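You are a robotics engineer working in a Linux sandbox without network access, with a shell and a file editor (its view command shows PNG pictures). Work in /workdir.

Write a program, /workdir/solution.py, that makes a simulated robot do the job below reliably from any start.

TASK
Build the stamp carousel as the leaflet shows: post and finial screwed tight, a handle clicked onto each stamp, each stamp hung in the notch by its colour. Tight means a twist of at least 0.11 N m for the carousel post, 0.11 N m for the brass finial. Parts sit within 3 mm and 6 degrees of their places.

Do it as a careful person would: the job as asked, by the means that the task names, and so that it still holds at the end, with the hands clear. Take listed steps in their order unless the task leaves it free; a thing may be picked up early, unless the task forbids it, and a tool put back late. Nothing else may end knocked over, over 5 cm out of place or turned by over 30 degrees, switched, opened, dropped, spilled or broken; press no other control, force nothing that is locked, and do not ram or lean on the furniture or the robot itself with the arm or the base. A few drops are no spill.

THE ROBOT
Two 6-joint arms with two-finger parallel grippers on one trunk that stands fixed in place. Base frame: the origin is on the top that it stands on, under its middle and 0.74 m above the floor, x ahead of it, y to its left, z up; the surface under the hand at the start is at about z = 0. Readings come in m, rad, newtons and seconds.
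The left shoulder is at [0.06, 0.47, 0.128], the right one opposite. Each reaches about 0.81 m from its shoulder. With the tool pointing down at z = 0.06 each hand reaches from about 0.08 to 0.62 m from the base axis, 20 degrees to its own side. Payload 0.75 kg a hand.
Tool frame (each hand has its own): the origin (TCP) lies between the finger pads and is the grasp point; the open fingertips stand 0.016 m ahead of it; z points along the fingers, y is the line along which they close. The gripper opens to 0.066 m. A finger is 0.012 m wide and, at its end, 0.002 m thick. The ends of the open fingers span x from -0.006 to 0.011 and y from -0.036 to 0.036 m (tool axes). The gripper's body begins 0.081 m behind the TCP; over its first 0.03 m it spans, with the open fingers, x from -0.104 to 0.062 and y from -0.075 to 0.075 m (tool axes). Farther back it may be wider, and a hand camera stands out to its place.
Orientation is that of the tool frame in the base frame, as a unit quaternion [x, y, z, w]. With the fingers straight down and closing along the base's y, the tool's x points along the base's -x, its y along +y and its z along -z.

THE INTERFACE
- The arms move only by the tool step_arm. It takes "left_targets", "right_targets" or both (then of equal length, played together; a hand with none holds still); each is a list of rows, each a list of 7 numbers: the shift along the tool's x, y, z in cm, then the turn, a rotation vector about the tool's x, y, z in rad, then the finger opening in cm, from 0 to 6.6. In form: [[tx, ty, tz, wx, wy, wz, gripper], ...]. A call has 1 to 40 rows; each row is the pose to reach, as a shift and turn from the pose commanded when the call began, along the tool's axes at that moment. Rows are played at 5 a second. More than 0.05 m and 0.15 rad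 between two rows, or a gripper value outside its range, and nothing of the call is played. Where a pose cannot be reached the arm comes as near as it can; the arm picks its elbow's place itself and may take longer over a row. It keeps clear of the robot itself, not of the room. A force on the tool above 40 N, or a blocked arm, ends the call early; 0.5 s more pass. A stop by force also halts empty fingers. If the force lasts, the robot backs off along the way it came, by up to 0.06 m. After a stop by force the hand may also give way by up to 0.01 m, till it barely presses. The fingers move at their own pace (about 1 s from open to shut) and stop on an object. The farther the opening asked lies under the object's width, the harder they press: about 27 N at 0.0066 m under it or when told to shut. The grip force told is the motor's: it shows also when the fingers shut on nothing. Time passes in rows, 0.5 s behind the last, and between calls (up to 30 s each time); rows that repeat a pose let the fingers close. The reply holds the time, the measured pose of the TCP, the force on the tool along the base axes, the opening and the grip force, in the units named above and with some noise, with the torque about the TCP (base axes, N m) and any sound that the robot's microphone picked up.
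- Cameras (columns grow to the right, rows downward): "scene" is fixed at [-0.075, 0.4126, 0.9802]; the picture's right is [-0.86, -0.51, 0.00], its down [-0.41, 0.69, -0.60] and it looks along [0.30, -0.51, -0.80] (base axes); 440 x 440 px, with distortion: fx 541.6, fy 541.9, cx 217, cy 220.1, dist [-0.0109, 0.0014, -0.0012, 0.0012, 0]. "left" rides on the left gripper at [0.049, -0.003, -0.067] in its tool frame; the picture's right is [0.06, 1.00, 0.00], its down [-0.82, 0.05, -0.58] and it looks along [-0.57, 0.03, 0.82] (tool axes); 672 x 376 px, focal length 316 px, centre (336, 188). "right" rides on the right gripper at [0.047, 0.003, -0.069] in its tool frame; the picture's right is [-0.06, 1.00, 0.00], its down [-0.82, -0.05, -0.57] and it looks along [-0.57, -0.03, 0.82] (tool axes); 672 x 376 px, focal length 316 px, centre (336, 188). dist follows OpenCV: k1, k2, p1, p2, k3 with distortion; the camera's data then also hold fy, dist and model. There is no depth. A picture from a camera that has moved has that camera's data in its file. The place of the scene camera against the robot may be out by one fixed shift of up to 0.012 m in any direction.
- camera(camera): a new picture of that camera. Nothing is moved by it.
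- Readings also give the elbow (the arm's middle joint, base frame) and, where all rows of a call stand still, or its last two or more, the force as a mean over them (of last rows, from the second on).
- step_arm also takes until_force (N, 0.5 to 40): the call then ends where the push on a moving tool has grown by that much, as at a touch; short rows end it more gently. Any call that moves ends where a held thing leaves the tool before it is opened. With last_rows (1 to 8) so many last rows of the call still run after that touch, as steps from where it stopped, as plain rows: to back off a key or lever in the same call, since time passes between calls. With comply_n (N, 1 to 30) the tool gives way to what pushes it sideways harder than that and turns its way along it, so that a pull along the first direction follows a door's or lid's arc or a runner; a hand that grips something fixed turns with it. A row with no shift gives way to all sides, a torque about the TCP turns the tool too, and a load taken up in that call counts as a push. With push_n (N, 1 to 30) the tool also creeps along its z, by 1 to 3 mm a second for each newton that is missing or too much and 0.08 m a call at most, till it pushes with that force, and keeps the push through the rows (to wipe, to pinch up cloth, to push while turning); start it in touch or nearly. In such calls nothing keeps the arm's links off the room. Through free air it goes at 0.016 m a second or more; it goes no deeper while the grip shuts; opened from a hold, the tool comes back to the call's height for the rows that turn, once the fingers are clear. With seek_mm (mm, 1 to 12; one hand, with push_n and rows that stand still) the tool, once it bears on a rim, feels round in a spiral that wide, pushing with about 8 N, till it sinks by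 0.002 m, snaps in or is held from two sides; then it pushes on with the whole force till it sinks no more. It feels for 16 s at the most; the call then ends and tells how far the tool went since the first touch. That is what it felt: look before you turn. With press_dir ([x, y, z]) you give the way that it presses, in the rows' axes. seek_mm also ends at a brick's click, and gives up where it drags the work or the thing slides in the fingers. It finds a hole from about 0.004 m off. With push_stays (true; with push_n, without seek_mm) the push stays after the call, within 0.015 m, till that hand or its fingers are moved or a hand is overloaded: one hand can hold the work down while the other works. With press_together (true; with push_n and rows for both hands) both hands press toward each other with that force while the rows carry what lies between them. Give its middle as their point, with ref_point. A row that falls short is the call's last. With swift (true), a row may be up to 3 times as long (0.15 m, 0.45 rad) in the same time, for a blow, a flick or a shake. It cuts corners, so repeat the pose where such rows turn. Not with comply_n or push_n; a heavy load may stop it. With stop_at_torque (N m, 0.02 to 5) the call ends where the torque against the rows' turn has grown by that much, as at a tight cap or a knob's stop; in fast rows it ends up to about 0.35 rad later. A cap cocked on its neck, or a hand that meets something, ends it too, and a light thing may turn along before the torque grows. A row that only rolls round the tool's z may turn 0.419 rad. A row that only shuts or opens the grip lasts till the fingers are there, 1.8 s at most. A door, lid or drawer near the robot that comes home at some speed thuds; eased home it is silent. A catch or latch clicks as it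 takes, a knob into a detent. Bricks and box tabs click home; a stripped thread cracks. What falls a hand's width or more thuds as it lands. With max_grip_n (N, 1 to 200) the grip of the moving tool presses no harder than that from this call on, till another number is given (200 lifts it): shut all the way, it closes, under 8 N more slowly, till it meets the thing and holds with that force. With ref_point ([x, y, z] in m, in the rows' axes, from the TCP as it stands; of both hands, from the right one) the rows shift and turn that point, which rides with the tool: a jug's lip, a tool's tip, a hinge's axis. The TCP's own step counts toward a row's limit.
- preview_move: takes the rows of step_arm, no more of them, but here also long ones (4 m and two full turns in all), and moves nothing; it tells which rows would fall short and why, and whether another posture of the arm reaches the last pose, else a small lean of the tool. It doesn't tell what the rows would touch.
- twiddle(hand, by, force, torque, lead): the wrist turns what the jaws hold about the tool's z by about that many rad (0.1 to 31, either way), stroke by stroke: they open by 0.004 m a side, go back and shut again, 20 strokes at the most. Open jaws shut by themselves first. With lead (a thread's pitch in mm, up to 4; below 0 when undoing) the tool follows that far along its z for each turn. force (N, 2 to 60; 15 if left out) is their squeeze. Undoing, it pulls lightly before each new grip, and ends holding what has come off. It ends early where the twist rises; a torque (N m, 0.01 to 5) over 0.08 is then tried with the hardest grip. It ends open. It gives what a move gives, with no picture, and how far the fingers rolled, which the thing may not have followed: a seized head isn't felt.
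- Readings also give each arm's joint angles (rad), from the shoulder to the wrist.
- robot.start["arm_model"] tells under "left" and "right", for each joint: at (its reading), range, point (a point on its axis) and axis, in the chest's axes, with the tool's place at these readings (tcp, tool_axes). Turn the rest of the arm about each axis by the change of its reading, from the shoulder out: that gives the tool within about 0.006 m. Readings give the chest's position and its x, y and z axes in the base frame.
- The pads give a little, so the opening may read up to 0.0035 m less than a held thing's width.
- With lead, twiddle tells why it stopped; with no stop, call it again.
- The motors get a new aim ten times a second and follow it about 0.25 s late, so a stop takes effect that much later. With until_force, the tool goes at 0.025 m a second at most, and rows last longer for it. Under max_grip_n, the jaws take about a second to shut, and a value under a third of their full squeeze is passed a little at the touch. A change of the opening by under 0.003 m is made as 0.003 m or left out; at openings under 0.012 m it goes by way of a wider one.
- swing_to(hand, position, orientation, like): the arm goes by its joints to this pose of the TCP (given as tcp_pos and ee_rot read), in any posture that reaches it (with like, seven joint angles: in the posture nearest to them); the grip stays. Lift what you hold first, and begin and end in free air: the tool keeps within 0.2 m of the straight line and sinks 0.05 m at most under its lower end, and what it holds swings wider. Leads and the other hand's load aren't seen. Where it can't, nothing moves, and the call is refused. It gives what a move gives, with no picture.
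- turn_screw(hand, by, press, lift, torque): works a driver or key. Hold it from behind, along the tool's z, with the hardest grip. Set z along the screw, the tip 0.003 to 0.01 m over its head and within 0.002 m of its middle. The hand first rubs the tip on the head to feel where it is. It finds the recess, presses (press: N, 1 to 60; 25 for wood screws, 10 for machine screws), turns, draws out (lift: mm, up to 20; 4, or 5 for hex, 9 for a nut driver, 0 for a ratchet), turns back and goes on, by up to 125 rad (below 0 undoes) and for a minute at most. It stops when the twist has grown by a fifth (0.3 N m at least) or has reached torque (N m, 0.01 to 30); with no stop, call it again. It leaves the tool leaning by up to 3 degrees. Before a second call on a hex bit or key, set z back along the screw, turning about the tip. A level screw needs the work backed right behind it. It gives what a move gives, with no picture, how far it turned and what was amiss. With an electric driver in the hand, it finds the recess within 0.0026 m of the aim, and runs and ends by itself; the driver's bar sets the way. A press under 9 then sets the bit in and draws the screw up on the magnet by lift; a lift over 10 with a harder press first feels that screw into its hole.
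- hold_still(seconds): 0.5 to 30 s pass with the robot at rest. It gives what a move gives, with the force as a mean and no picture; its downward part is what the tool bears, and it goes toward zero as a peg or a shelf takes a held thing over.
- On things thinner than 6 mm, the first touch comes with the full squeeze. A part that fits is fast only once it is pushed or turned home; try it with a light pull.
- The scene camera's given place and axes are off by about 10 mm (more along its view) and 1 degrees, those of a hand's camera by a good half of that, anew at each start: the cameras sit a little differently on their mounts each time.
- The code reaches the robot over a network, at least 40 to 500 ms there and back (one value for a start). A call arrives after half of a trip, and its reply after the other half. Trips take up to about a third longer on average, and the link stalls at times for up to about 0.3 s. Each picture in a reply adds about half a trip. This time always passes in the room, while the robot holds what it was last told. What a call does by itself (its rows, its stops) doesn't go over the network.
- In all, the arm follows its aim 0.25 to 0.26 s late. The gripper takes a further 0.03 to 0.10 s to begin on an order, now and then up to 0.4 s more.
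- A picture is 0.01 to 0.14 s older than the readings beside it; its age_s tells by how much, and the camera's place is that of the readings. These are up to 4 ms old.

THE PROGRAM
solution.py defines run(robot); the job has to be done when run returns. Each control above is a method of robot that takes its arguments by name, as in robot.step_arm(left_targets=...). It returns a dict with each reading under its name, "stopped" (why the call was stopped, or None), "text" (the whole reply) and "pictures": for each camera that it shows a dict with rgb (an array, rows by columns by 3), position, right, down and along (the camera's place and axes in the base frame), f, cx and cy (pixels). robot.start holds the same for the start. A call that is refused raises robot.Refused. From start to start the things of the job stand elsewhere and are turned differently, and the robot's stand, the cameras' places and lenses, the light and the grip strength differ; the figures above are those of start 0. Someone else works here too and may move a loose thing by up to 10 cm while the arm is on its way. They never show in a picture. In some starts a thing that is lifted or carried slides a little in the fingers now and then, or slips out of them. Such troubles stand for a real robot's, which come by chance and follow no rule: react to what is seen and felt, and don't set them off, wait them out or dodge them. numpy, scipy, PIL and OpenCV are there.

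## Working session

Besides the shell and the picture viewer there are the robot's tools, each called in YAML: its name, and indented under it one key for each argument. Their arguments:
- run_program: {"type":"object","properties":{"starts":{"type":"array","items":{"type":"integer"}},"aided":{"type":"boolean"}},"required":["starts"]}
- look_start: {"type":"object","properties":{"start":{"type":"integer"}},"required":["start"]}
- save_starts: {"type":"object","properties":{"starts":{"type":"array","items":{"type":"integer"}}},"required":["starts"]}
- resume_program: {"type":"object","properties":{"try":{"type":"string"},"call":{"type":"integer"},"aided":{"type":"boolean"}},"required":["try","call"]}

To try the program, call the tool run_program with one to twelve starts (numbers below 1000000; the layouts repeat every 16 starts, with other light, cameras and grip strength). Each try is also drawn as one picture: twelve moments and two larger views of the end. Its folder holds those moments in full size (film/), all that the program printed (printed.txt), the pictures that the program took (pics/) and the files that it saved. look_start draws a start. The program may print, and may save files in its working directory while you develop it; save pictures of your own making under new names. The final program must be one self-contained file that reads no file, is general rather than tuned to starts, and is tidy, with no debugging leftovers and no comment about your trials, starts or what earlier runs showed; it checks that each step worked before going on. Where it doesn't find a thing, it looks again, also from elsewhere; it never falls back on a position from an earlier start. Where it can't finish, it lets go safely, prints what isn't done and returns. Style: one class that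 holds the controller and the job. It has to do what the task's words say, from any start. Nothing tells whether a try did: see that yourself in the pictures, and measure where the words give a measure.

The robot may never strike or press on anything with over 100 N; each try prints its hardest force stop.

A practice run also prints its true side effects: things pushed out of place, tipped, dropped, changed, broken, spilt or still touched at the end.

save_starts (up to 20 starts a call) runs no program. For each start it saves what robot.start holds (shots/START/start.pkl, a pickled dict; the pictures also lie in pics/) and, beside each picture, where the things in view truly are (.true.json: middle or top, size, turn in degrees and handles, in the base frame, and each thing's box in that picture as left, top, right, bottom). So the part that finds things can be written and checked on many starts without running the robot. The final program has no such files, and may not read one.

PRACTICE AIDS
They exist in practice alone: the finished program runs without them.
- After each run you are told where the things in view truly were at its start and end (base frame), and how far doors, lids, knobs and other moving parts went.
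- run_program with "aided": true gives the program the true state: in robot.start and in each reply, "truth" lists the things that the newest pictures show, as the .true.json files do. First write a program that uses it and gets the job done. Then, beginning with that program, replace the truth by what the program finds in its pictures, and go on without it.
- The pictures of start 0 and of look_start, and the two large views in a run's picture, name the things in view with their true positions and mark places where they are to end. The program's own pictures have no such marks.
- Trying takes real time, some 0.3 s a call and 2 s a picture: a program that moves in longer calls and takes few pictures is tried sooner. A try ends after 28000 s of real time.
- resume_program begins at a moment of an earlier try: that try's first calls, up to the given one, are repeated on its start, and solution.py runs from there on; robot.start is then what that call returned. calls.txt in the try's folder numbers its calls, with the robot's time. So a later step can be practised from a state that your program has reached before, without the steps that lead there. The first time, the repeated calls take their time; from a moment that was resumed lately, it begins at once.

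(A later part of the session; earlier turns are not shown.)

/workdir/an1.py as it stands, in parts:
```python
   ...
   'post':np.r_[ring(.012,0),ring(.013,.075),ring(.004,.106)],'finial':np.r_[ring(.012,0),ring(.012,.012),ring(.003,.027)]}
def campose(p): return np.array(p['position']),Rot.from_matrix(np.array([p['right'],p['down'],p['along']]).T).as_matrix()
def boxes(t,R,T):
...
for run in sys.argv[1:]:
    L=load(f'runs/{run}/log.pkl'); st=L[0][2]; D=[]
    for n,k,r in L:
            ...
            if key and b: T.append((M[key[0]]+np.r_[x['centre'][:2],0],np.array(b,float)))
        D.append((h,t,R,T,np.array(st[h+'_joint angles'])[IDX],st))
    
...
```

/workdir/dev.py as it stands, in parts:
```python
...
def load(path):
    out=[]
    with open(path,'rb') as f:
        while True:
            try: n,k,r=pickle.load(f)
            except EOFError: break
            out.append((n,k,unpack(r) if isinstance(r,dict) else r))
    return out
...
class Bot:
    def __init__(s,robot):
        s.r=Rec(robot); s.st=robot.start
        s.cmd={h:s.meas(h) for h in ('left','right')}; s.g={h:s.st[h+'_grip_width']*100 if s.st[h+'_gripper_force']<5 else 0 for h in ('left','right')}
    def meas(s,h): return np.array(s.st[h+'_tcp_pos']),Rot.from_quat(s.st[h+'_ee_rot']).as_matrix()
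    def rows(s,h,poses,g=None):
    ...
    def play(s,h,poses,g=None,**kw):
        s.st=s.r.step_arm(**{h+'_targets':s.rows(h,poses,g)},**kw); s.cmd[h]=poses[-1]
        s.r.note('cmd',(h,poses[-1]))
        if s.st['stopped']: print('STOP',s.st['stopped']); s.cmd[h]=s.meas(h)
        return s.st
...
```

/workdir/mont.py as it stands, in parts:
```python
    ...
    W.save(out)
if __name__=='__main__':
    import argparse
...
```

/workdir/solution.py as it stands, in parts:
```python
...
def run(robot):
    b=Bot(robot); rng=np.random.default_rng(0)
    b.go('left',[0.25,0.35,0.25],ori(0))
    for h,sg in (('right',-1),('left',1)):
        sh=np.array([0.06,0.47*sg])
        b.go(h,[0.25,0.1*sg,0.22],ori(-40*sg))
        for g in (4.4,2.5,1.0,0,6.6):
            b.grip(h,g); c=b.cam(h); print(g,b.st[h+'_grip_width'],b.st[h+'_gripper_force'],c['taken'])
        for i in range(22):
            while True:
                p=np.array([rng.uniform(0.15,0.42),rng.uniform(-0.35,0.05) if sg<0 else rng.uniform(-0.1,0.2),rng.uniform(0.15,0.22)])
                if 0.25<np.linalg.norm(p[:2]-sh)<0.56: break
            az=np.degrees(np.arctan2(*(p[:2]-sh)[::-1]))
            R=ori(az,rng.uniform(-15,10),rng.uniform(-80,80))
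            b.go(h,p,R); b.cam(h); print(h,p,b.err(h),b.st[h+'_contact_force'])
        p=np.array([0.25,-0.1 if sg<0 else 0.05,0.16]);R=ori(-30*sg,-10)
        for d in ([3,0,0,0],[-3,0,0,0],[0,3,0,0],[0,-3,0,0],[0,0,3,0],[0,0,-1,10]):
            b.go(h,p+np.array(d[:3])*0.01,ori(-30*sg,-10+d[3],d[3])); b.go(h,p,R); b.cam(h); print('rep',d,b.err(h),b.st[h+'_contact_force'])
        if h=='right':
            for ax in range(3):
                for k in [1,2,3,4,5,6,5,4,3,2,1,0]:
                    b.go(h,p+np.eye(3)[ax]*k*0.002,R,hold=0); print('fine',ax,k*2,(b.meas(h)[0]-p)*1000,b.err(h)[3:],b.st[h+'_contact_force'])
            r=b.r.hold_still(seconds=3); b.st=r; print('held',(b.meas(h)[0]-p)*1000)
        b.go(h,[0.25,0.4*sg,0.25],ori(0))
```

```bash
cd /workdir; python3 -c "
from dev import *
L=load('runs/004_start0/log.pkl')
C=[r['pictures'] for n,k,r in L if n=='camera']
ims=[list(c.values())[0]['rgb'] for c in C]
L=load('runs/004_start3/log.pkl')
C=[r['pictures'] for n,k,r in L if n=='camera']
im2=[list(c.values())[0]['rgb'] for c in C]
def up(i): return (255*(i[::-1,::-1]/255.)**0.55).astype(np.uint8)
W=np.vstack([np.hstack([up(ims[i]) for i in r]) for r in ([4,1,3],)]+[np.hstack([up(im2[i]) for i in r]) for r in ([4,1,3],[37,34,36])])
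cv2.imwrite('v/m.png',W[:,:,::-1])
"
```

```text
(no output)
```

View /workdir/v/m.png

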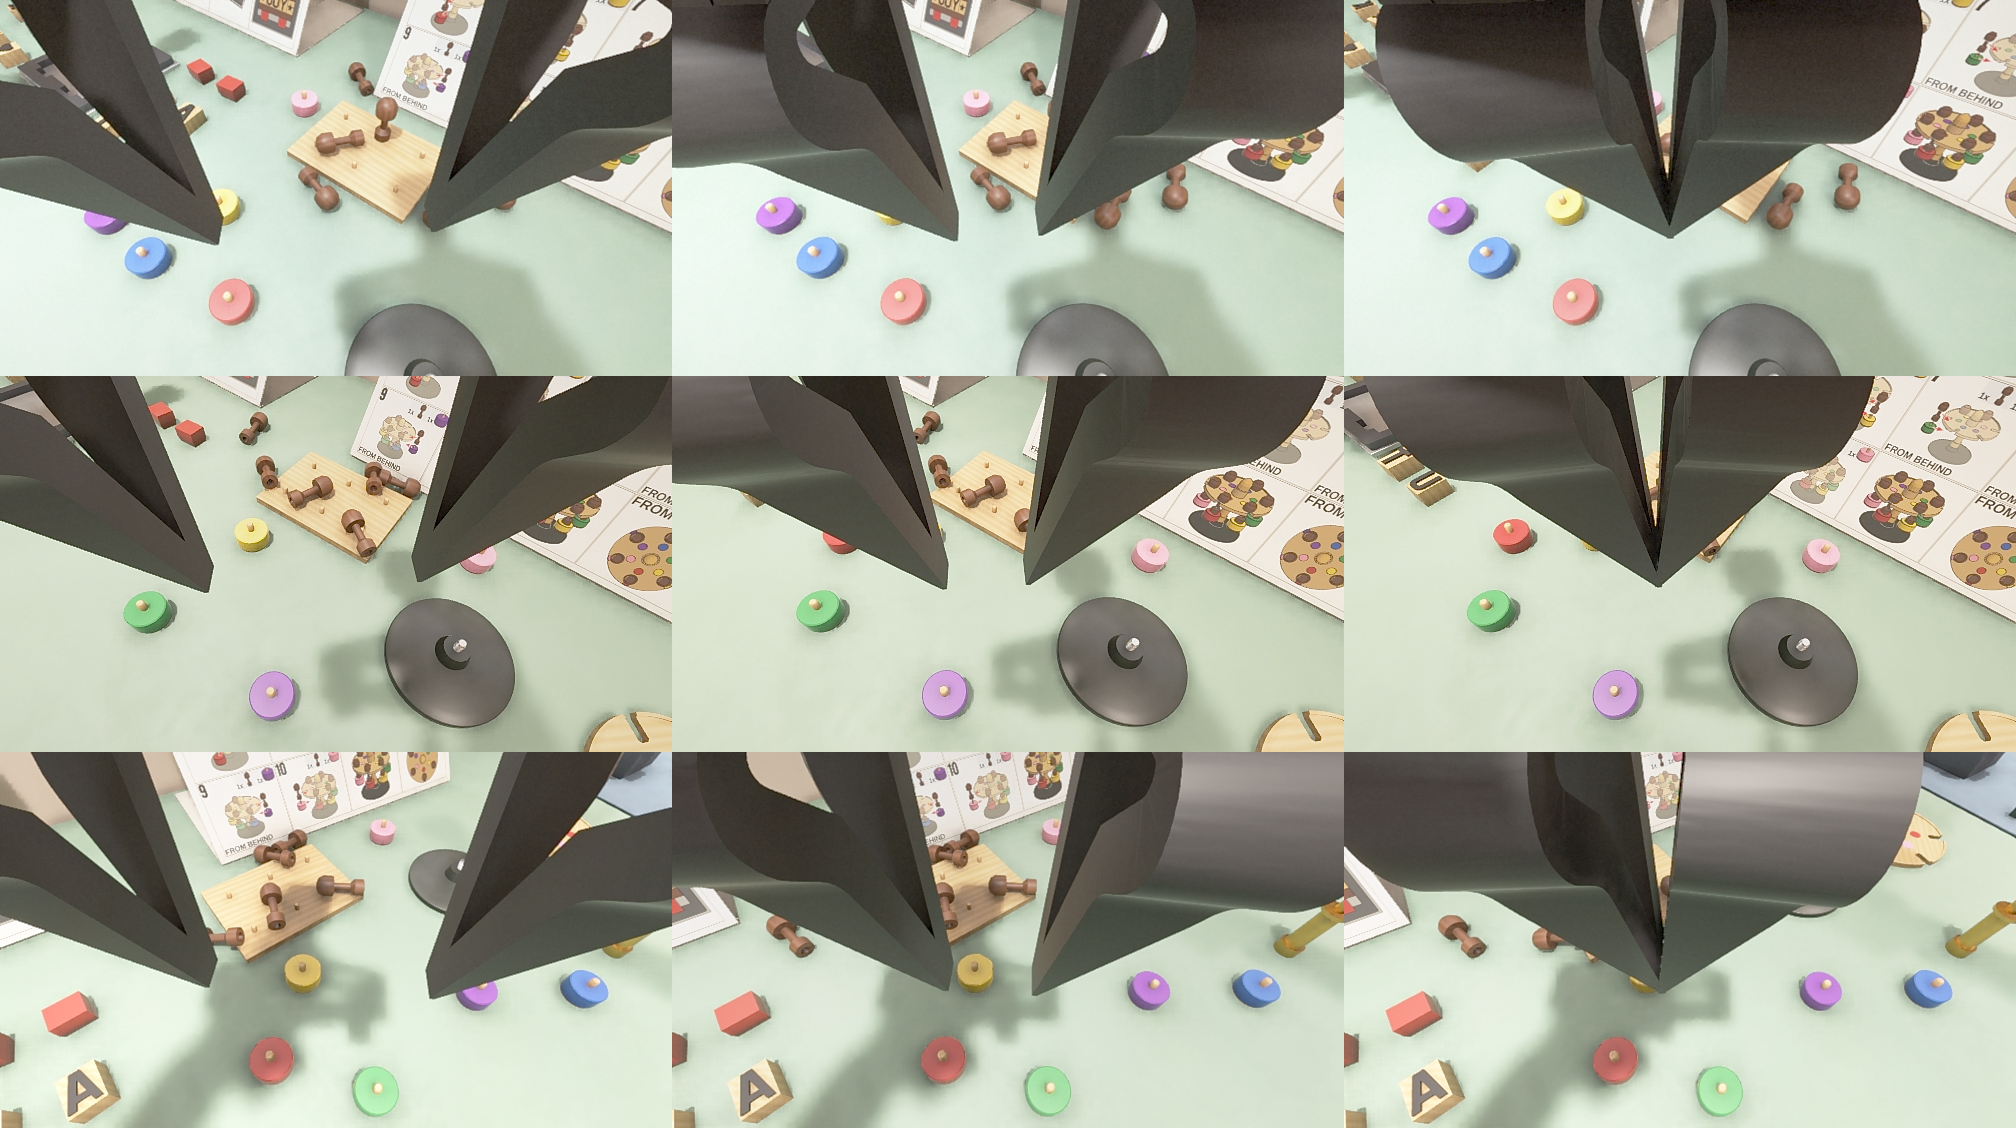

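```bash
cd /workdir; cat > an2.py <<'EOF'
import json,cv2,numpy as np,glob
np.set_printoptions(precision=2,suppress=True,linewidth=200)
S={}
for f in sorted(glob.glob('shots/*/pics/*.true.json')):
    im=cv2.imread(f.replace('.true.json','.png'))[:,:,::-1].astype(np.float32)
    sm=cv2.GaussianBlur(im,(0,0),1)
    l=np.log(sm+6); a=l[...,0]-l[...,1]; b=l[...,2]-l[...,1]
    m=(a<-0.02)&(a>-0.6)&(b<0.08)&(b>-0.45)&(sm[...,1]>60)
    ref=np.array([np.median(a[m]),np.median(b[m]),np.median(l[...,1][m])])
    S.setdefault('mat',[]).append(ref[None])
    for x in json.load(open(f))['things']:
        if 'box' not in x: continue
        x0,y0,x1,y1=x['box']
        if min(x1-x0,y1-y0)<14: continue
        F=np.stack([a,b,l[...,1]],-1)[y0:y1,x0:x1].reshape(-1,3)-ref
        d=np.hypot(F[:,0],F[:,1]); 
        if 'foot' in x['name']: F=F[F[:,2]<np.percentile(F[:,2],60)]
        else: F=F[d>np.percentile(d,55)]
        S.setdefault(x['name'],[]).append(np.median(F,0)[None])
for k,v in S.items():
    v=np.concatenate(v); ang=np.degrees(np.arctan2(v[:,1],v[:,0])); print(f'{k:20s}',len(v),*[np.percentile(c,[3,15,50,85,97]) for c in (v[:,0],v[:,1],v[:,2])])
EOF
python3 an2.py
```

```text
mat                  48 [-0.19 -0.15 -0.12 -0.09 -0.07] [-0.25 -0.23 -0.2  -0.16 -0.13] [5.05 5.16 5.28 5.36 5.4 ]
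carousel wheel       33 [0.21 0.24 0.33 0.42 0.43] [-0.4  -0.31 -0.26 -0.19 -0.14] [-0.43 -0.31 -0.04  0.1   0.14]
stamp handle         155 [0.31 0.42 0.53 0.59 0.65] [-0.33 -0.28 -0.19 -0.11 -0.06] [-1.71 -1.46 -1.08 -0.87 -0.64]
carousel foot        39 [0.1  0.13 0.14 0.16 0.18] [-0.02  0.    0.04  0.08  0.11] [-1.23 -1.14 -0.97 -0.83 -0.51]
red stamp block      15 [0.54 1.05 1.2  1.31 1.35] [-0.    0.02  0.04  0.08  0.09] [-1.36 -1.25 -1.07 -0.91 -0.43]
yellow stamp block   14 [0.14 0.18 0.26 0.37 0.37] [-1.11 -1.   -0.85 -0.58 -0.38] [-0.46 -0.23 -0.06  0.13  0.19]
green stamp block    14 [-0.68 -0.66 -0.57 -0.49 -0.13] [-0.61 -0.59 -0.48 -0.41 -0.03] [-0.73 -0.41 -0.12  0.04  0.09]
blue stamp block     15 [-0.38 -0.35 -0.27 -0.22 -0.13] [0.57 0.62 0.75 0.8  0.85] [-0.97 -0.74 -0.57 -0.39 -0.28]
purple stamp block   12 [0.59 0.62 0.71 0.78 0.84] [0.77 0.8  0.95 1.02 1.11] [-1.   -0.95 -0.82 -0.62 -0.53]
pink stamp block     17 [0.2  0.33 0.5  0.65 0.7 ] [0.2  0.21 0.26 0.3  0.31] [-0.82 -0.59 -0.18 -0.01  0.05]
carousel post        6 [0.3  0.34 0.4  0.46 0.51] [-0.81 -0.75 -0.68 -0.66 -0.62] [-0.74 -0.73 -0.6  -0.45 -0.37]
peg board            20 [0.14 0.27 0.44 0.48 0.49] [-0.34 -0.3  -0.24 -0.18  0.12] [-1.31 -1.01 -0.66  0.08  0.14]
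letter u block       3 [0.39 0.39 0.42 0.44 0.45] [-0.36 -0.36 -0.34 -0.25 -0.22] [-1.18 -1.15 -1.09 -0.97 -0.93]
```

```bash
cd /workdir; cat > vis.py <<'EOF'
import numpy as np, cv2
from types import SimpleNamespace as NS
from scipy.spatial.transform import Rotation as Rot
def rv(v): return Rot.from_rotvec(v).as_matrix()
def unit(v): v=np.asarray(v,float); return v/(np.linalg.norm(v,axis=-1,keepdims=True)+1e-12)
def campose(p): return np.array(p['position'],float),Rot.from_matrix(np.array([p['right'],p['down'],p['along']]).T).as_matrix()
F=316.4; C=np.array([335.5,187.5])
def proj(X): return X[...,:2]/X[...,2:]*F+C
def ray(u): u=np.asarray(u,float); return np.concatenate([(u-C)/F,np.ones(u.shape[:-1]+(1,))],-1)
def contour(profile,origin,axis,spacing=3.0):
    """outline of a turned body in camera coordinates -> points, image normals, (r,z) index"""
    r,z=profile[:,0],profile[:,1]
    eye=-origin; h=eye@axis; ex=eye-h*axis; rho=np.linalg.norm(ex)+1e-9; ex=ex/rho; ey=np.cross(axis,ex)
    dr,dz=np.diff(r),np.diff(z); ln=np.hypot(dr,dz); nr,nz=dz/ln,-dr/ln
    lim=np.arccos(np.clip((nr*r[:-1]-nz*(h-z[:-1]))/(np.maximum(nr,1e-9)*rho),-1,1))
    step=spacing*np.hypot(rho,h-z.mean())/F
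    S=[]
    for i in range(len(ln)):
        if 0<lim[i]<np.pi:
            n=max(1,int(round(ln[i]/step))); s=(np.arange(n)+.5)/n
            for sg in (1,-1): S.append(np.c_[i+s,np.full(n,sg*lim[i]),np.zeros(n)])
        if i and r[i]>0 and dr[i-1]*dz[i]-dz[i-1]*dr[i]>0:
            n=int(round(abs(lim[i]-lim[i-1])*r[i]/step))
            if n:
                a=lim[i-1]+(lim[i]-lim[i-1])*(np.arange(n)+.5)/n
                for sg in (1,-1): S.append(np.c_[np.full(n,i),sg*a,np.ones(n)])
    S=np.concatenate(S); k=np.arange(len(r)); rr,zz=np.interp(S[:,0],k,r),np.interp(S[:,0],k,z); c,s=np.cos(S[:,1]),np.sin(S[:,1])
    P=np.c_[rr*c,rr*s,zz]; view=np.array([rho,0,h])-P; view=unit(view)
    i=np.minimum(S[:,0].astype(int),len(ln)-1); arc=S[:,2]>0
    N=np.c_[nr[i]*c,nr[i]*s,nz[i]]
    side=np.cross(view,np.c_[-s,c,0*c]); mean=N+np.c_[nr[i-1]*c,nr[i-1]*s,nz[i-1]]
    N[arc]=(unit(side)*np.sign((side*mean).sum(1))[:,None])[arc]
    t=np.geomspace(0.002,np.hypot(z[-1]-z[0],2*r.max()),22)
    Q=(P+N*0.0003)[:,None]+view[:,None]*t[None,:,None]
    hid=(np.hypot(Q[...,0],Q[...,1])<np.interp(Q[...,2],z,r,left=-1,right=-1)).any(1)
    B=np.array([ex,ey,axis])
    return (origin+P@B)[~hid],unit((N@B)[~hid,:2]),S[~hid],B
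def prep(rgb):
    im=rgb.astype(np.float32); sm=cv2.GaussianBlur(im,(0,0),0.9)
    l=np.log(sm+6); a=l[...,0]-l[...,1]; b=l[...,2]-l[...,1]
    m=(a<-0.02)&(a>-0.4)&(b<0.08)&(b>-0.45)&(sm[...,1]>60)
    ref=np.array([np.median(a[m]),np.median(b[m]),np.median(l[...,1][m])]) if m.sum()>500 else np.array([-.12,-.2,5.28])
    return NS(rgb=im,feat=np.stack([a,b,l[...,1]],-1)-ref.astype(np.float32))
def sample(img,U): return cv2.remap(img,U[...,0].astype(np.float32),U[...,1].astype(np.float32),cv2.INTER_LINEAR,borderMode=cv2.BORDER_REPLICATE)
def edges(v,u,n,w,reach,free=None):
    """offset of the object's edge along each normal, with a strength"""
    s=np.arange(-reach-4,reach+4.01,0.5); T=n[:,::-1]*[1,-1]
    U=u[:,None]+n[:,None]*s[None,:,None]
    g=(sample(v.feat,U+T[:,None])+sample(v.feat,U-T[:,None]))@np.asarray(w,np.float32)/2
    d=(g[:,4:-12]+g[:,6:-10]-g[:,10:-6]-g[:,12:-4])/2
    k=np.argmax(d*np.exp(-0.5*(s[8:-8]/(reach+.5))**2),1); rows=np.arange(len(u)); st=d[rows,k]; off=s[8:-8][k]
    f=np.arange(-3,3.01,0.5); U=u[:,None]+n[:,None]*(off[:,None]+f)[...,None]
    c=(sample(v.rgb,U)*2+sample(v.rgb,U+T[:,None]*.8)+sample(v.rgb,U-T[:,None]*.8))/4
    dc=c[:,:3].mean(1)-c[:,-3:].mean(1); p=(c*unit(dc)[:,None]).sum(2)
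    gr=np.maximum(p[:,:-2]-p[:,2:],0); gr=np.maximum(gr-0.4*gr.max(1,keepdims=True),0)+1e-9
    off=off+(gr*f[1:-1]).sum(1)/gr.sum(1)
    e=u+n*off[:,None]
    ok=(e[:,0]>2)&(e[:,0]<669)&(e[:,1]>2)&(e[:,1]<373)
    fin=sample(v.feat,(e-n*2.5)[:,None])[:,0]; fout=sample(v.feat,(e+n*2.5)[:,None])[:,0]
    return e,np.where(ok,st,0),fin,fout
def mm(p): return np.array(p,float).reshape(-1,2)/1000
PROF={'block':mm([0,0,17,0,17,1.5,18,1.5,18,16.3,17.3,17,3.5,17,3.5,28,2.7,29,0,29]),
 'foot':mm([0,0,60,0,60,5,56,8,15,14,12,26,4,26,4,37,3,38,0,38]),
 'wheel':mm([0,0,75,0,75,8,15,8,15,24,0,24]),
}
CH={'red':(1.2,.04),'yellow':(.26,-.85),'green':(-.57,-.48),'blue':(-.27,.75),'purple':(.71,.95),'pink':(.5,.26)}
W={k:np.r_[np.array(c)/np.dot(c,c),0] for k,c in CH.items()}
W.update(foot=np.array([1.,0,-.7]),wheel=np.array([2.5,-.5,0]),handle=np.array([1.2,0,-.4]),post=np.array([.8,-1,0]),finial=np.array([.8,-1,0]))
EOF
cat > an3.py <<'EOF'
import sys,pickle
from dev import *; from kin import IDX,Arm; from vis import *
np.set_printoptions(precision=2,suppress=True,linewidth=200)
def objs(L):
    O={}
    for n,k,r in L:
        if isinstance(r,dict):
            for x in r.get('truth',[]):
                w=x['name'].split()
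                if w[-1]=='block' and w[0] in CH: O[w[0]]=np.r_[x['centre'][:2],0]
                if w[-1] in('foot','wheel'): O[w[-1]]=np.r_[x['centre'][:2],0]
    return O
def prof(k): return PROF['block' if k in CH else k]
def measure(v,t,R,O,reach):
    M=[]
    for k,o in O.items():
        oc=R.T@(o-t)
        if oc[2]<0.05 or abs(proj(oc)-C)[0]>380 or abs(proj(oc)-C)[1]>230: continue
        X,n,S,B=contour(prof(k),oc,R[2]); 
        keep=S[:,0]<{'foot':3.5,'wheel':2.5}.get(k,5.5); X,n,S=X[keep],n[keep],S[keep]
        e,st,fi,fo=edges(v,proj(X),n,W[k],reach)
        ok=(st>0.2)&(fo[:,2]>-0.9)&(np.hypot(fo[:,0],fo[:,1])<0.25)
        if k in CH: ok&=(np.hypot(*(fi[:,:2]-np.outer(fi[:,:2]@unit(CH[k]),unit(CH[k]))).T)<0.3)
        if ok.sum()>=12: M.append((k,(X@R.T+t-o)[ok],n[ok],e[ok],S[ok]))
    return M
def solve(t,R,t0,R0,M,O,sig):
    P=np.concatenate([m[1]+O[m[0]] for m in M]);n=np.concatenate([m[2] for m in M]);e=np.concatenate([m[3] for m in M])
    for it in range(6):
        X=(P-t)@R; u=proj(X); res=((u-e)*n).sum(1)
        g=np.c_[n,-((u-C)/F*n).sum(1)]*F/X[:,2:]; gw=g@R.T
        J=np.c_[-gw,-np.cross(P-t,gw)]; w=1/(1+(res/sig)**2)/sig**2/4
        pr=np.r_[[1/.015**2]*3,[1/.06**2]*3]; d0=np.r_[t-t0,Rot.from_matrix(R@R0.T).as_rotvec()]
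        H=J.T@(J*w[:,None])+np.diag(pr); d=-np.linalg.solve(H,J.T@(w*res)+pr*d0); t=t+d[:3]; R=rv(d[3:])@R
    return t,R,res,H
def coarse(v,t,R,O):
    # image shift that best lays the predicted blocks on their colours
    acc=np.zeros((81,81)); g=np.stack(np.meshgrid(np.arange(-40,41),np.arange(-40,41)),-1)
    for k,o in O.items():
        oc=R.T@(o+[0,0,.01]-t)
        if oc[2]<.05: continue
        if k in CH:
            m=(np.linalg.norm(v.feat[...,:2]-CH[k],axis=2)<0.45*np.hypot(*CH[k])).astype(np.float32); s=.012
        elif k=='foot': m=((v.feat[...,2]<-.5)&(v.feat[...,2]>-1.5)&(v.feat[...,0]<.3)).astype(np.float32); s=.035
        else: m=((v.feat[...,0]>.2)&(v.feat[...,2]>-.6)).astype(np.float32); s=.04
        m=cv2.GaussianBlur(m,(0,0),s*F/oc[2]*.6); U=(proj(oc)+g).astype(np.float32)
        acc+=cv2.remap(m,U[...,0],U[...,1],cv2.INTER_LINEAR)
    d=g.reshape(-1,2)[np.argmax(acc-0.1*(g**2).sum(2)/1600)]
    return R@rv([d[1]/F,-d[0]/F,0])
if __name__=='__main__':
  out={}
  for run in sys.argv[1:]:
    L=load(f'runs/{run}/log.pkl'); st=L[0][2]; O=objs(L); D=[]; ims=[]
    for n,k,r in L:
        if n=='step_arm': st=r
        if n!='camera': continue
        h=k['camera']; p=r['pictures'][h]; t0,R0=campose(p); v=prep(p['rgb']); t=t0; R=coarse(v,t0,R0,O)
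        for reach,sig in ((12,4),(8,3),(5,1.5),(3,.8),(2,.5)):
            M=measure(v,t,R,O,reach)
            if M: t,R,res,H=solve(t,R,t0,R0,M,O,sig)
        D.append(NS(h=h,t0=t0,R0=R0,t=t,R=R,M=M,H=H,st=st,q=np.array(st[h+'_joint angles'])[IDX]))
        tp=np.array(st[h+'_tcp_pos']); dR=R@R0.T
        if len(D)%3==0: print(h,len(M),(t-t0)*1000,np.degrees(Rot.from_matrix(dR).as_rotvec()),(t+dR@(tp-t0)-tp)*1000,round(np.median(abs(res)),2))
        im=p['rgb'].copy()
        for m in M:
            for x in proj((m[1]+O[m[0]]-t)@R): cv2.circle(im,tuple(int(i) for i in x.round()),1,(255,0,255),-1)
        ims.append(im[::-1,::-1])
    out[run]=(O,D,L[0][2])
  cv2.imwrite('v/m.png',np.vstack([np.hstack(ims[i:i+3]) for i in (5,8,40)])[:,:,::-1])
  pickle.dump(out,open('an3.pkl','wb'))
EOF
time python3 an3.py 004_start0 004_start3
```

```text
right 6 [-3.16 -5.34  2.83] [ 0.89 -0.13  0.75] [-3.37 -3.78  3.34] 0.27
right 2 [-7.27 -0.44  5.23] [ 0.72 -0.6   0.39] [-6.36  0.69  5.3 ] 0.23
right 3 [ 0.98 -3.58  4.37] [ 0.74 -0.23  0.94] [ 0.66 -2.56  4.87] 0.26
right 1 [-1.75 -0.68 -1.41] [ 0.32 -0.64 -0.56] [-1.14 -0.71 -1.03] 0.19
right 7 [-6.62 -2.91  3.91] [0.93 0.06 0.64] [-6.7  -1.28  3.85] 0.28
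right 6 [-7.7  -2.87  3.79] [1.06 0.01 0.66] [-7.63 -1.07  3.64] 0.25
right 5 [ 3.81 -3.27  2.74] [ 1.16 -0.47  0.73] [ 3.74 -2.23  3.52] 0.31
right 4 [-4.89 -0.79  5.11] [ 0.54 -0.16  0.55] [-4.62  0.25  5.16] 0.2
right 5 [ 3.2  -2.42  4.27] [ 0.49 -0.19  0.7 ] [ 2.89 -1.85  4.65] 0.17
right 4 [-5.16 -3.2   4.09] [ 0.8  -0.43  0.48] [-4.7  -1.88  4.51] 0.18
right 5 [-3.89 -3.91  4.2 ] [ 0.9  -0.18  0.52] [-3.78 -2.44  4.52] 0.28
left 3 [-11.03 -11.02  -1.58] [-2.32 -4.07  0.67] [ -6.14 -13.12   2.6 ] 0.32
left 5 [  1.04 -13.59  -1.94] [-1.49 -2.36 -0.14] [  3.98 -15.55  -0.13] 0.37
left 2 [  3.41 -14.32  -1.37] [-1.36 -1.41  0.19] [  5.27 -15.95  -0.14] 0.13
left 3 [ -0.8  -14.25   1.11] [-1.72 -2.19  0.14] [  1.66 -16.     3.71] 0.17
left 6 [ -6.23 -15.99  -0.9 ] [-0.5  -2.41  0.13] [ -3.04 -16.62  -0.24] 0.33
left 6 [ 3.63 -9.9   3.87] [-1.8  -1.91 -0.12] [  5.68 -11.96   5.93] 0.32
left 3 [ -8.98 -13.88  -0.59] [-1.09 -2.48  0.56] [ -5.45 -15.21   0.36] 0.34
left 3 [ -8.51 -15.78   0.38] [-1.07 -2.15  0.41] [ -5.7  -16.91   1.74] 0.22
left 7 [  1.48 -11.14   0.69] [-2.08 -2.22  0.09] [  4.02 -13.43   2.84] 0.3
left 5 [ -1.61 -13.81  -3.17] [-1.52 -2.69  0.23] [  1.87 -15.6   -1.09] 0.25
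left 5 [ -1.75 -13.82  -3.39] [-1.52 -2.73  0.22] [  1.77 -15.63  -1.3 ] 0.29
right 5 [ -3.96 -11.74  -0.45] [-2.9  -1.21  0.73] [ -2.84 -14.73  -0.95] 0.24
right 2 [-8.04 -3.45  4.37] [-2.57  0.89  1.14] [-8.7  -6.07  4.92] 0.17
right 4 [ 0.49 -5.75  2.51] [-3.69 -3.36  0.41] [  4.62 -10.52   0.59] 0.24
right 3 [-13.06   0.12  -1.73] [-3.09 -0.28  0.92] [-12.42  -2.92  -0.53] 0.22
right 6 [-10.58  -6.08  -1.65] [-2.56 -1.44  0.29] [-8.8  -8.99 -0.43] 0.37
right 7 [-9.92 -2.95 -1.64] [-2.62 -0.77  0.53] [-8.9  -5.64 -0.56] 0.32
right 5 [13.89 -4.91  1.03] [-2.33 -2.44  0.81] [16.1  -7.92 -1.67] 0.43
right 4 [-9.68 -2.76  3.05] [-3.54 -0.54  0.67] [-8.89 -6.93  3.85] 0.2
right 7 [  8.14 -10.68   2.36] [-2.9  -2.21  0.86] [ 10.2  -14.27   0.09] 0.27
right 6 [-4.92 -9.27  2.19] [-3.2  -0.56  1.18] [ -4.39 -12.9    1.92] 0.35
right 6 [-4.94 -9.39  2.18] [-3.19 -0.59  1.15] [ -4.4  -12.96   1.84] 0.36
left 5 [-10.79  -0.11   1.67] [-1.76  1.19  2.67] [-10.87  -0.44   1.77] 0.4
left 3 [-5.28 -2.03 -1.67] [-1.69  1.2   2.85] [-6.51 -2.51 -2.19] 0.37
left 8 [-6.13  1.59  0.73] [-1.9   1.34  2.24] [-7.15  0.19  0.7 ] 0.4
left 5 [-7.37 -3.29  3.7 ] [-1.26  1.61  2.56] [-8.01 -2.83  3.09] 0.36
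left 5 [-8.79  2.89  2.79] [-1.93  0.88  2.91] [-8.11  0.72  3.89] 0.22
left 7 [-5.48 -4.21  4.27] [-1.17  1.86  3.13] [-7.1  -2.93  2.9 ] 0.34
left 6 [-6.74  5.15  2.28] [-1.88  1.23  2.33] [-6.81  2.83  3.44] 0.29
left 5 [-5.54  6.29  1.32] [-2.12  2.    2.28] [-5.95  4.19  2.78] 0.28
left 7 [-6.23 -5.27  4.11] [-0.71  1.53  2.93] [-7.8  -3.84  2.99] 0.4
left 6 [-6.34 -1.13  2.91] [-1.45  1.46  2.91] [-7.42 -1.53  2.57] 0.38
left 5 [-6.79 -1.47  3.23] [-1.3   1.34  2.93] [-7.71 -1.66  2.91] 0.45
real	0m19.787s
user	0m19.477s
sys	0m0.383s
```

```bash
cd /workdir; cat > an4.py <<'EOF'
import sys,pickle
from dev import *; from kin import IDX,Arm; from vis import *
from scipy.optimize import least_squares
np.set_printoptions(precision=2,suppress=True,linewidth=200)
data=pickle.load(open('an3.pkl','rb'))
def profs(g):
    return {'block':mm([0,0,17+g[0],0,17+g[0],1.5,18,1.5,18,16.3+g[1],17.3,17+g[1],3.5,17,3.5,28,2.7,29,0,29]),
 'foot':mm([0,0,60,0,60,5+g[2],56+g[3],8+g[2],15,14,12,26,4,26,4,37,3,38,0,38]),
 'wheel':mm([0,0,75.3,0,75.3,8+g[4],15,8,15,24,0,24])}
def grav(arm,q):
    p,R,P,A=arm.fk(q,True)
    coms=[(1,(P[1]+P[2])/2,.8),(2,(P[2]+P[4])/2,.7),(4,P[4]+R[:,2]*.09,.6)]
    return np.array([sum(m*np.cross(c-P[j],[0,0,-9.81])@A[j] for l,c,m in coms if l>=j) for j in range(6)])
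for run,(O,D,s0) in data.items():
    arms={h:Arm(s0,h) for h in ('left','right')}; keys=list(O)
    for d in D:
        a=arms[d.h]; d.G=grav(a,d.q); p,R,P,A=a.fk(d.q,True); d.P,d.A,d.Rt,d.p=P,A,R,p
        d.tau=np.array([np.cross(A[j],p-P[j])@d.st[d.h+'_contact_force']+A[j]@d.st[d.h+'_torque'] for j in range(6)])
        d.m=[(keys.index(m[0]),'block' if m[0] in CH else m[0],unit(m[1][:,:2]),m[4][:,0],m[2],m[3]) for m in d.M]
    def pose(d,x):
        dq=x[:6]+np.r_[0,x[12]*d.G[1],x[13]*d.G[2],x[14]*d.G[3],x[14]*d.G[4],0]+x[15:21]*d.tau
        t=d.t0+d.Rt@x[6:9]; R=rv(d.Rt@x[9:12])@d.R0
        for j in range(5,-1,-1):
            Q=rv(d.A[j]*dq[j]); t=d.P[j]+Q@(t-d.P[j]); R=Q@R
        return t,R
    N=23
    def fun(x,mask):
        pr=profs(x[2*N:2*N+5]*1000); o=x[2*N+5:].reshape(-1,2); out=[]
        for d in D:
            xa=(x[:N] if d.h=='left' else x[N:2*N])*mask; t,R=pose(d,xa)
            for i,k,cs,s,n,e in d.m:
                kk=np.arange(len(pr[k])); P=np.c_[cs*np.interp(s,kk,pr[k][:,0])[:,None]+O[keys[i]][:2]+o[i],np.interp(s,kk,pr[k][:,1])]
                r=((C+(proj((P-t)@R)-C)*(1+xa[22])-e)*n).sum(1)+xa[21]*100
                out.append(np.sign(r)*np.sqrt(.5*np.log1p(r*r/.5)))
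        return np.r_[np.concatenate(out),x[:2*N]/.03,x[2*N:2*N+5]/.003,o.ravel()/.0001]
    for name,on in (('offs+mount',list(range(12))+[21]),('+grav',list(range(15))+[21]),('+tau',list(range(22))),('+f',range(23))):
        mask=np.zeros(N);mask[list(on)]=1
        if name=='offs+mount': x=np.zeros(2*N+5+2*len(keys))
        s=least_squares(fun,x,args=(mask,),x_scale=.01,max_nfev=25,method='lm' if 0 else 'trf'); x=s.x
        print(run,name,round(s.cost,1),'rms',np.sqrt(np.mean(s.fun**2)).round(3),'geom',x[2*N:2*N+5]*1000)
        for xa in (x[:N],x[N:2*N]): print('    off',np.degrees(xa[:6]),'mnt',xa[6:9]*1000,np.degrees(xa[9:12]),'sag',np.degrees(xa[12:15]),'tau',np.degrees(xa[15:21]),'bias',(xa[21]*100).round(2),xa[22].round(4))
    print('obj',x[2*N+5:]*1000)
    E=[]
    for d in D:
        t,R=pose(d,x[:N] if d.h=='left' else x[N:2*N])
        if len(d.M)>=5: E.append(np.r_[(d.t-t)*1000,np.degrees(Rot.from_matrix(d.R@R.T).as_rotvec())])
    print('free-vs-model std',np.std(E,0))
EOF
time python3 an4.py
```

```text
004_start0 offs+mount 1930.6 rms 0.525 geom [ 0.1   2.49  1.46 -0.43 -0.06]
    off [ 1.25 -0.21 -0.17 -1.51 -1.55  1.71] mnt [-8.97 -4.24 -1.24] [ 0.41 -0.05  0.46] sag [-0. -0.  0.] tau [-0.  0.  0.  0. -0. -0.] bias -0.45 0.0
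    off [ 0.02 -0.45  0.5   0.35 -1.01  0.37] mnt [ 5.23 -3.55 -4.35] [ 0.05  0.15 -0.98] sag [ 0. -0. -0.] tau [-0.  0. -0.  0. -0.  0.] bias -0.41 -0.0
004_start0 +grav 1804.8 rms 0.508 geom [ 0.11  2.51  1.56 -0.2  -0.2 ]
    off [ 1.23 -1.01 -0.24 -1.48 -1.82  1.75] mnt [-9.85 -4.62 -1.15] [0.35 0.11 0.5 ] sag [0.09 0.18 0.08] tau [0. 0. 0. 0. 0. 0.] bias -0.44 -0.0
    off [ 0.01 -0.88  0.09  0.37 -1.31 -0.02] mnt [ 4.56 -2.9  -4.99] [ 0.12  0.28 -0.6 ] sag [ 0.04  0.28 -0.4 ] tau [ 0. -0. -0.  0.  0.  0.] bias -0.42 0.0
004_start0 +tau 1776.1 rms 0.504 geom [ 0.11  2.5   1.63 -0.13 -0.09]
    off [ 1.21 -0.87  0.14 -1.45 -1.83  1.51] mnt [-9.77 -4.8  -1.41] [0.33 0.07 0.29] sag [0.07 0.04 0.09] tau [-0.02  0.05  0.01  0.03 -0.01 -0.04] bias -0.45 -0.0
    off [ 0.02 -0.89  0.14  0.37 -1.28 -0.43] mnt [ 4.53 -2.48 -4.88] [ 0.13  0.28 -0.18] sag [ 0.05  0.26 -0.36] tau [-0.01  0.02 -0.   -0.   -0.01  0.3 ] bias -0.42 0.0
004_start0 +f 1762.0 rms 0.502 geom [ 0.11  2.56  1.75  0.07 -0.15]
    off [ 1.16 -1.03  0.54 -1.39 -1.84  1.68] mnt [-8.32 -4.84 -2.48] [0.29 0.01 0.52] sag [ 0.08 -0.09  0.48] tau [-0.04  0.04  0.02  0.04 -0.02  0.14] bias -0.47 0.0084
    off [ 0.02 -0.88  0.2   0.37 -1.25 -0.46] mnt [ 4.81 -2.5  -5.16] [ 0.12  0.27 -0.16] sag [ 0.05  0.23 -0.29] tau [-0.01  0.01  0.    0.   -0.01  0.34] bias -0.43 0.0016
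obj [ 0.16 -0.18  0.13  0.4  -0.06  0.12  0.59  0.04  0.09 -0.1   0.16  0.07  0.55  0.08  0.19 -0.41]
free-vs-model std [1.02 1.37 1.29 0.17 0.26 0.09]
004_start3 offs+mount 2195.6 rms 0.498 geom [-0.    2.37  1.67  0.28 -0.74]
    off [-0.76 -0.31  0.13  2.39  0.12  3.64] mnt [ 4.34 -2.86 -0.85] [ 0.03 -0.55  1.74] sag [ 0.  0. -0.] tau [-0. -0.  0. -0. -0. -0.] bias -0.35 -0.0
    off [ 0.45  0.64 -0.11 -2.09  0.43 -0.73] mnt [12.2  -4.2  -5.24] [0.69 0.97 0.62] sag [-0. -0. -0.] tau [-0.  0.  0.  0. -0.  0.] bias -0.23 -0.0
004_start3 +grav 2007.0 rms 0.476 geom [-0.01  2.44  1.73  0.13 -0.31]
    off [-0.81 -0.8   1.06  2.43 -0.13  3.66] mnt [ 3.85 -2.97 -1.13] [-0.01 -0.44  1.82] sag [ 0.05 -0.2   0.17] tau [ 0.  0. -0.  0.  0.  0.] bias -0.35 -0.0
    off [ 0.41  1.38 -0.4  -2.04  0.24 -0.59] mnt [12.72 -4.71 -8.39] [0.63 0.88 0.44] sag [-0.07  0.1  -1.31] tau [ 0.  0. -0. -0.  0. -0.] bias -0.24 0.0
004_start3 +tau 1975.8 rms 0.472 geom [-0.01  2.43  1.74  0.09 -0.29]
    off [-0.81 -0.78  1.15  2.44 -0.11  3.56] mnt [ 3.9  -3.06 -1.06] [-0.01 -0.46  1.71] sag [ 0.05 -0.24  0.3 ] tau [-0.03 -0.03  0.01  0.02 -0.01 -0.07] bias -0.35 0.0
    off [ 0.4   1.42 -0.44 -2.04  0.15 -0.75] mnt [12.75 -4.58 -8.82] [0.62 0.87 0.58] sag [-0.07  0.15 -1.49] tau [-0.02 -0.02  0.01  0.13  0.    0.69] bias -0.25 -0.0
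004_start3 +f 1973.9 rms 0.472 geom [-0.01  2.43  1.75  0.09 -0.26]
    off [-0.8  -0.75  1.1   2.43 -0.1   3.56] mnt [ 3.64 -3.05 -0.84] [-0.01 -0.45  1.71] sag [ 0.04 -0.23  0.25] tau [-0.03 -0.02  0.    0.02 -0.01 -0.05] bias -0.36 -0.0015
    off [ 0.4   1.43 -0.4  -2.04  0.17 -0.74] mnt [13.01 -4.52 -9.  ] [0.63 0.86 0.58] sag [-0.07  0.13 -1.43] tau [-0.02 -0.02  0.01  0.13  0.    0.68] bias -0.25 0.0014
obj [-0.52 -0.47 -0.14 -0.15 -0.03  0.43 -0.2  -0.36 -0.45 -0.09 -0.43 -0.39  0.23 -0.06 -0.07  0.32]
free-vs-model std [0.9  1.12 0.88 0.18 0.15 0.08]
real	2m11.914s
user	2m38.806s
sys	0m0.478s
```

View /workdir/v/m.png

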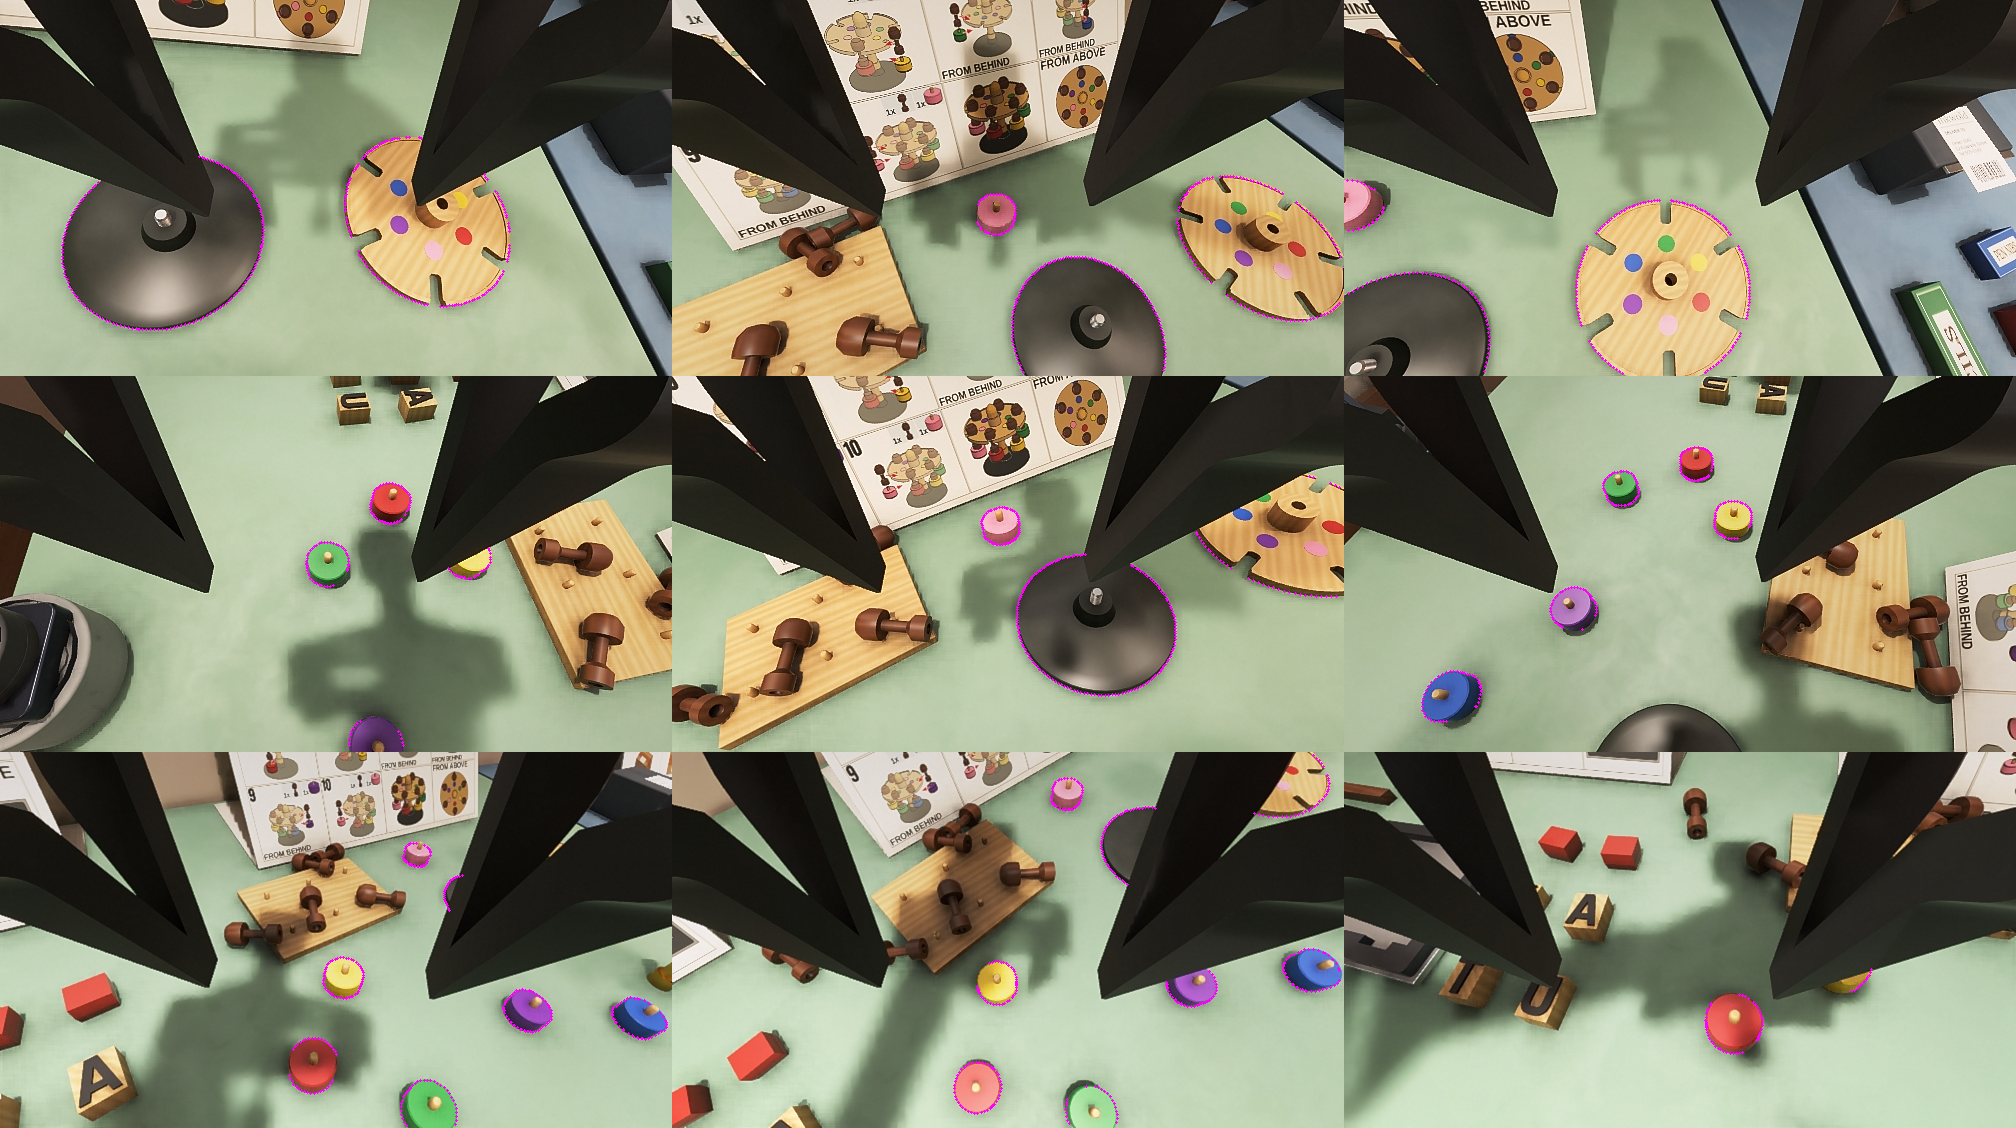

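```bash
cd /workdir; cat > an5.py <<'EOF'
import sys,pickle
from dev import *; from vis import *
from scipy.optimize import least_squares
np.set_printoptions(precision=2,suppress=True,linewidth=200)
MN={('004_start0','left'):[-9.85,-4.62,-1.15,.35,.11,.4],('004_start0','right'):[4.56,-2.9,-4.99,.12,.28,-.3],('004_start3','left'):[3.85,-2.97,-1.13,-.01,-.44,0],('004_start3','right'):[12.72,-4.71,-7.5,.63,.88,.44]}
NOM={'left':([47,-3,-67.5],[-28.03,-26.43,83.62]),'right':([47,3,-68.3],[-26.88,-28.53,90.2])}
def mount(h,x): return np.array(NOM[h][0])/1000+x[:3]/1000, rv(np.radians(x[3:]))@rv(np.radians(NOM[h][1]))
V=[]
for ci,(run,h) in enumerate(MN):
    L=load(f'runs/{run}/log.pkl');cnt=0
    for n,k,r in L:
        if n=='step_arm': st=r
        if n=='camera' and k['camera']==h:
            cnt+=1
            if cnt in(1,2,3,5,7,9,11): V.append((ci,h,st[h+'_grip_width'],prep(r['pictures'][h]['rgb'])))
m0=np.array(list(MN.values()))
t,R=mount('right',m0[1])
def tri(p66,p25):
    d=[R@ray([671-p[0],375-p[1]]) for p in (p66,p25)]; o=[t-[0,.033,0],t-[0,.0125,0]]
    s=np.linalg.lstsq(np.c_[d[0],-d[1]],o[1]-o[0],rcond=None)[0]; return (o[0]+d[0]*s[0])*1000
B,Cc=tri((218,244),(285,240)),tri((222,216),(286,212))
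def onplane(p,y):
    d=R@ray([671-p[0],375-p[1]]); return (t+d*(.033+y-t[1])/d[1]-[0,.033,0])*1000
print(B,Cc,onplane((133,0),.001),[onplane((40,197),y) for y in(.005,.01,.015)],tri((0,187),(125,172)))
A=tri((0,187),(125,172)); D=onplane((150,40),.001)
S0=np.array([[B+(A-B)*.8,B+(A-B)*.05],[B+(Cc-B)*.15,B+(Cc-B)*.85],[Cc+(D-Cc)*.05,D]])
def pts(S,ci,h,w,m):
    t,R=mount(h,m); U=[];N=[]
    for sg in(1,-1):
        for s,n in zip(S,(20,5,20)):
            P=(s[0]+np.linspace(0,1,n)[:,None]*(s[1]-s[0]))/1000+[0,w/2,0]; P=P*[1,sg,1]; u=proj((P-t)@R); d=unit(u[-1]-u[0]); U.append(u);N.append(np.tile(np.array([d[1],-d[0]])*-sg,(n,1)))
    return np.concatenate(U),np.concatenate(N)
S=S0.copy();m=m0.copy();bias=np.zeros(4)
for reach in(10,8,5,3,2):
    E=[]
    for ci,h,w,v in V:
        u,n=pts(S,ci,h,w,m[ci]); e,st,fi,fo=edges(v,u,n,[0,0,-1],reach); E.append((e,(st>.6)&(fi[:,2]<-1)))
    def fun(x):
        S=x[:18].reshape(3,2,3);m=x[18:42].reshape(4,6);o=[]
        for (ci,h,w,v),(e,ok) in zip(V,E):
            u,n=pts(S,ci,h,w,m[ci]); r=((u-e)*n).sum(1)[ok]+x[42+ci]; c=(reach*.2)**2; o.append(np.sign(r)*np.sqrt(c*np.log1p(r*r/c)))
        return np.r_[np.concatenate(o),(S-S0).ravel()/10,((m-m0)/[.5,.5,1.5,.15,.15,.7]).ravel(),x[42:]/.3]
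    s=least_squares(fun,np.r_[S.ravel(),m.ravel(),bias]);S=s.x[:18].reshape(3,2,3);m=s.x[18:42].reshape(4,6);bias=s.x[42:]
    print(reach,np.sqrt(np.mean(s.fun**2)),np.mean([e[1].mean() for e in E]))
print(S.reshape(3,6).round(2).tolist(),m,bias,sep='\n')
ims=[]
for ci,h,w,v in V[7:9]+V[17:19]:
    im=(255*(v.rgb/255)**.55).astype(np.uint8);u,n=pts(S,ci,h,w,m[ci])
    for a,b in zip(u,n): cv2.line(im,tuple(int(i) for i in a.round()),tuple(int(i) for i in (a+4*b).round()),(255,0,255))
    ims.append(im[::-1,::-1])
cv2.imwrite('v/m.png',np.vstack([np.hstack(ims[:2]),np.hstack(ims[2:])])[:,:,::-1])
EOF
time python3 an5.py
```

```text
[ 8.42  0.67 16.43] [-0.88  0.55 15.44] [-12.15   1.   -45.03] [array([ 26.47,   5.  , -37.95]), array([ 23.16,  10.  , -33.28]), array([ 19.85,  15.  , -28.62])] [ 18.77  20.56 -30.43]
10 0.8154629106224333 0.8452380952380952
8 0.5078578366327088 0.9301587301587302
5 0.32778739653515393 0.9202380952380952
3 0.2630385734932369 0.9142857142857144
2 0.23940350591351428 0.9107142857142855
[[15.41, 17.93, -20.7, 8.56, 2.16, 14.24], [7.04, -0.07, 15.56, 0.53, -0.13, 15.5], [-2.43, 0.1, 13.11, -19.86, 4.99, -34.27]]
[[-7.8  -3.15 -3.05  0.28  0.03  0.13]
 [ 4.56 -2.74 -5.44  0.14  0.27  0.46]
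 [ 2.69 -4.87 -3.04 -0.12 -0.38  0.25]
 [11.86 -5.26 -3.32  0.7   0.93  0.32]]
[ 0.1  -0.07 -0.09 -0.13]
real	0m9.045s
user	0m12.092s
sys	0m0.284s
```

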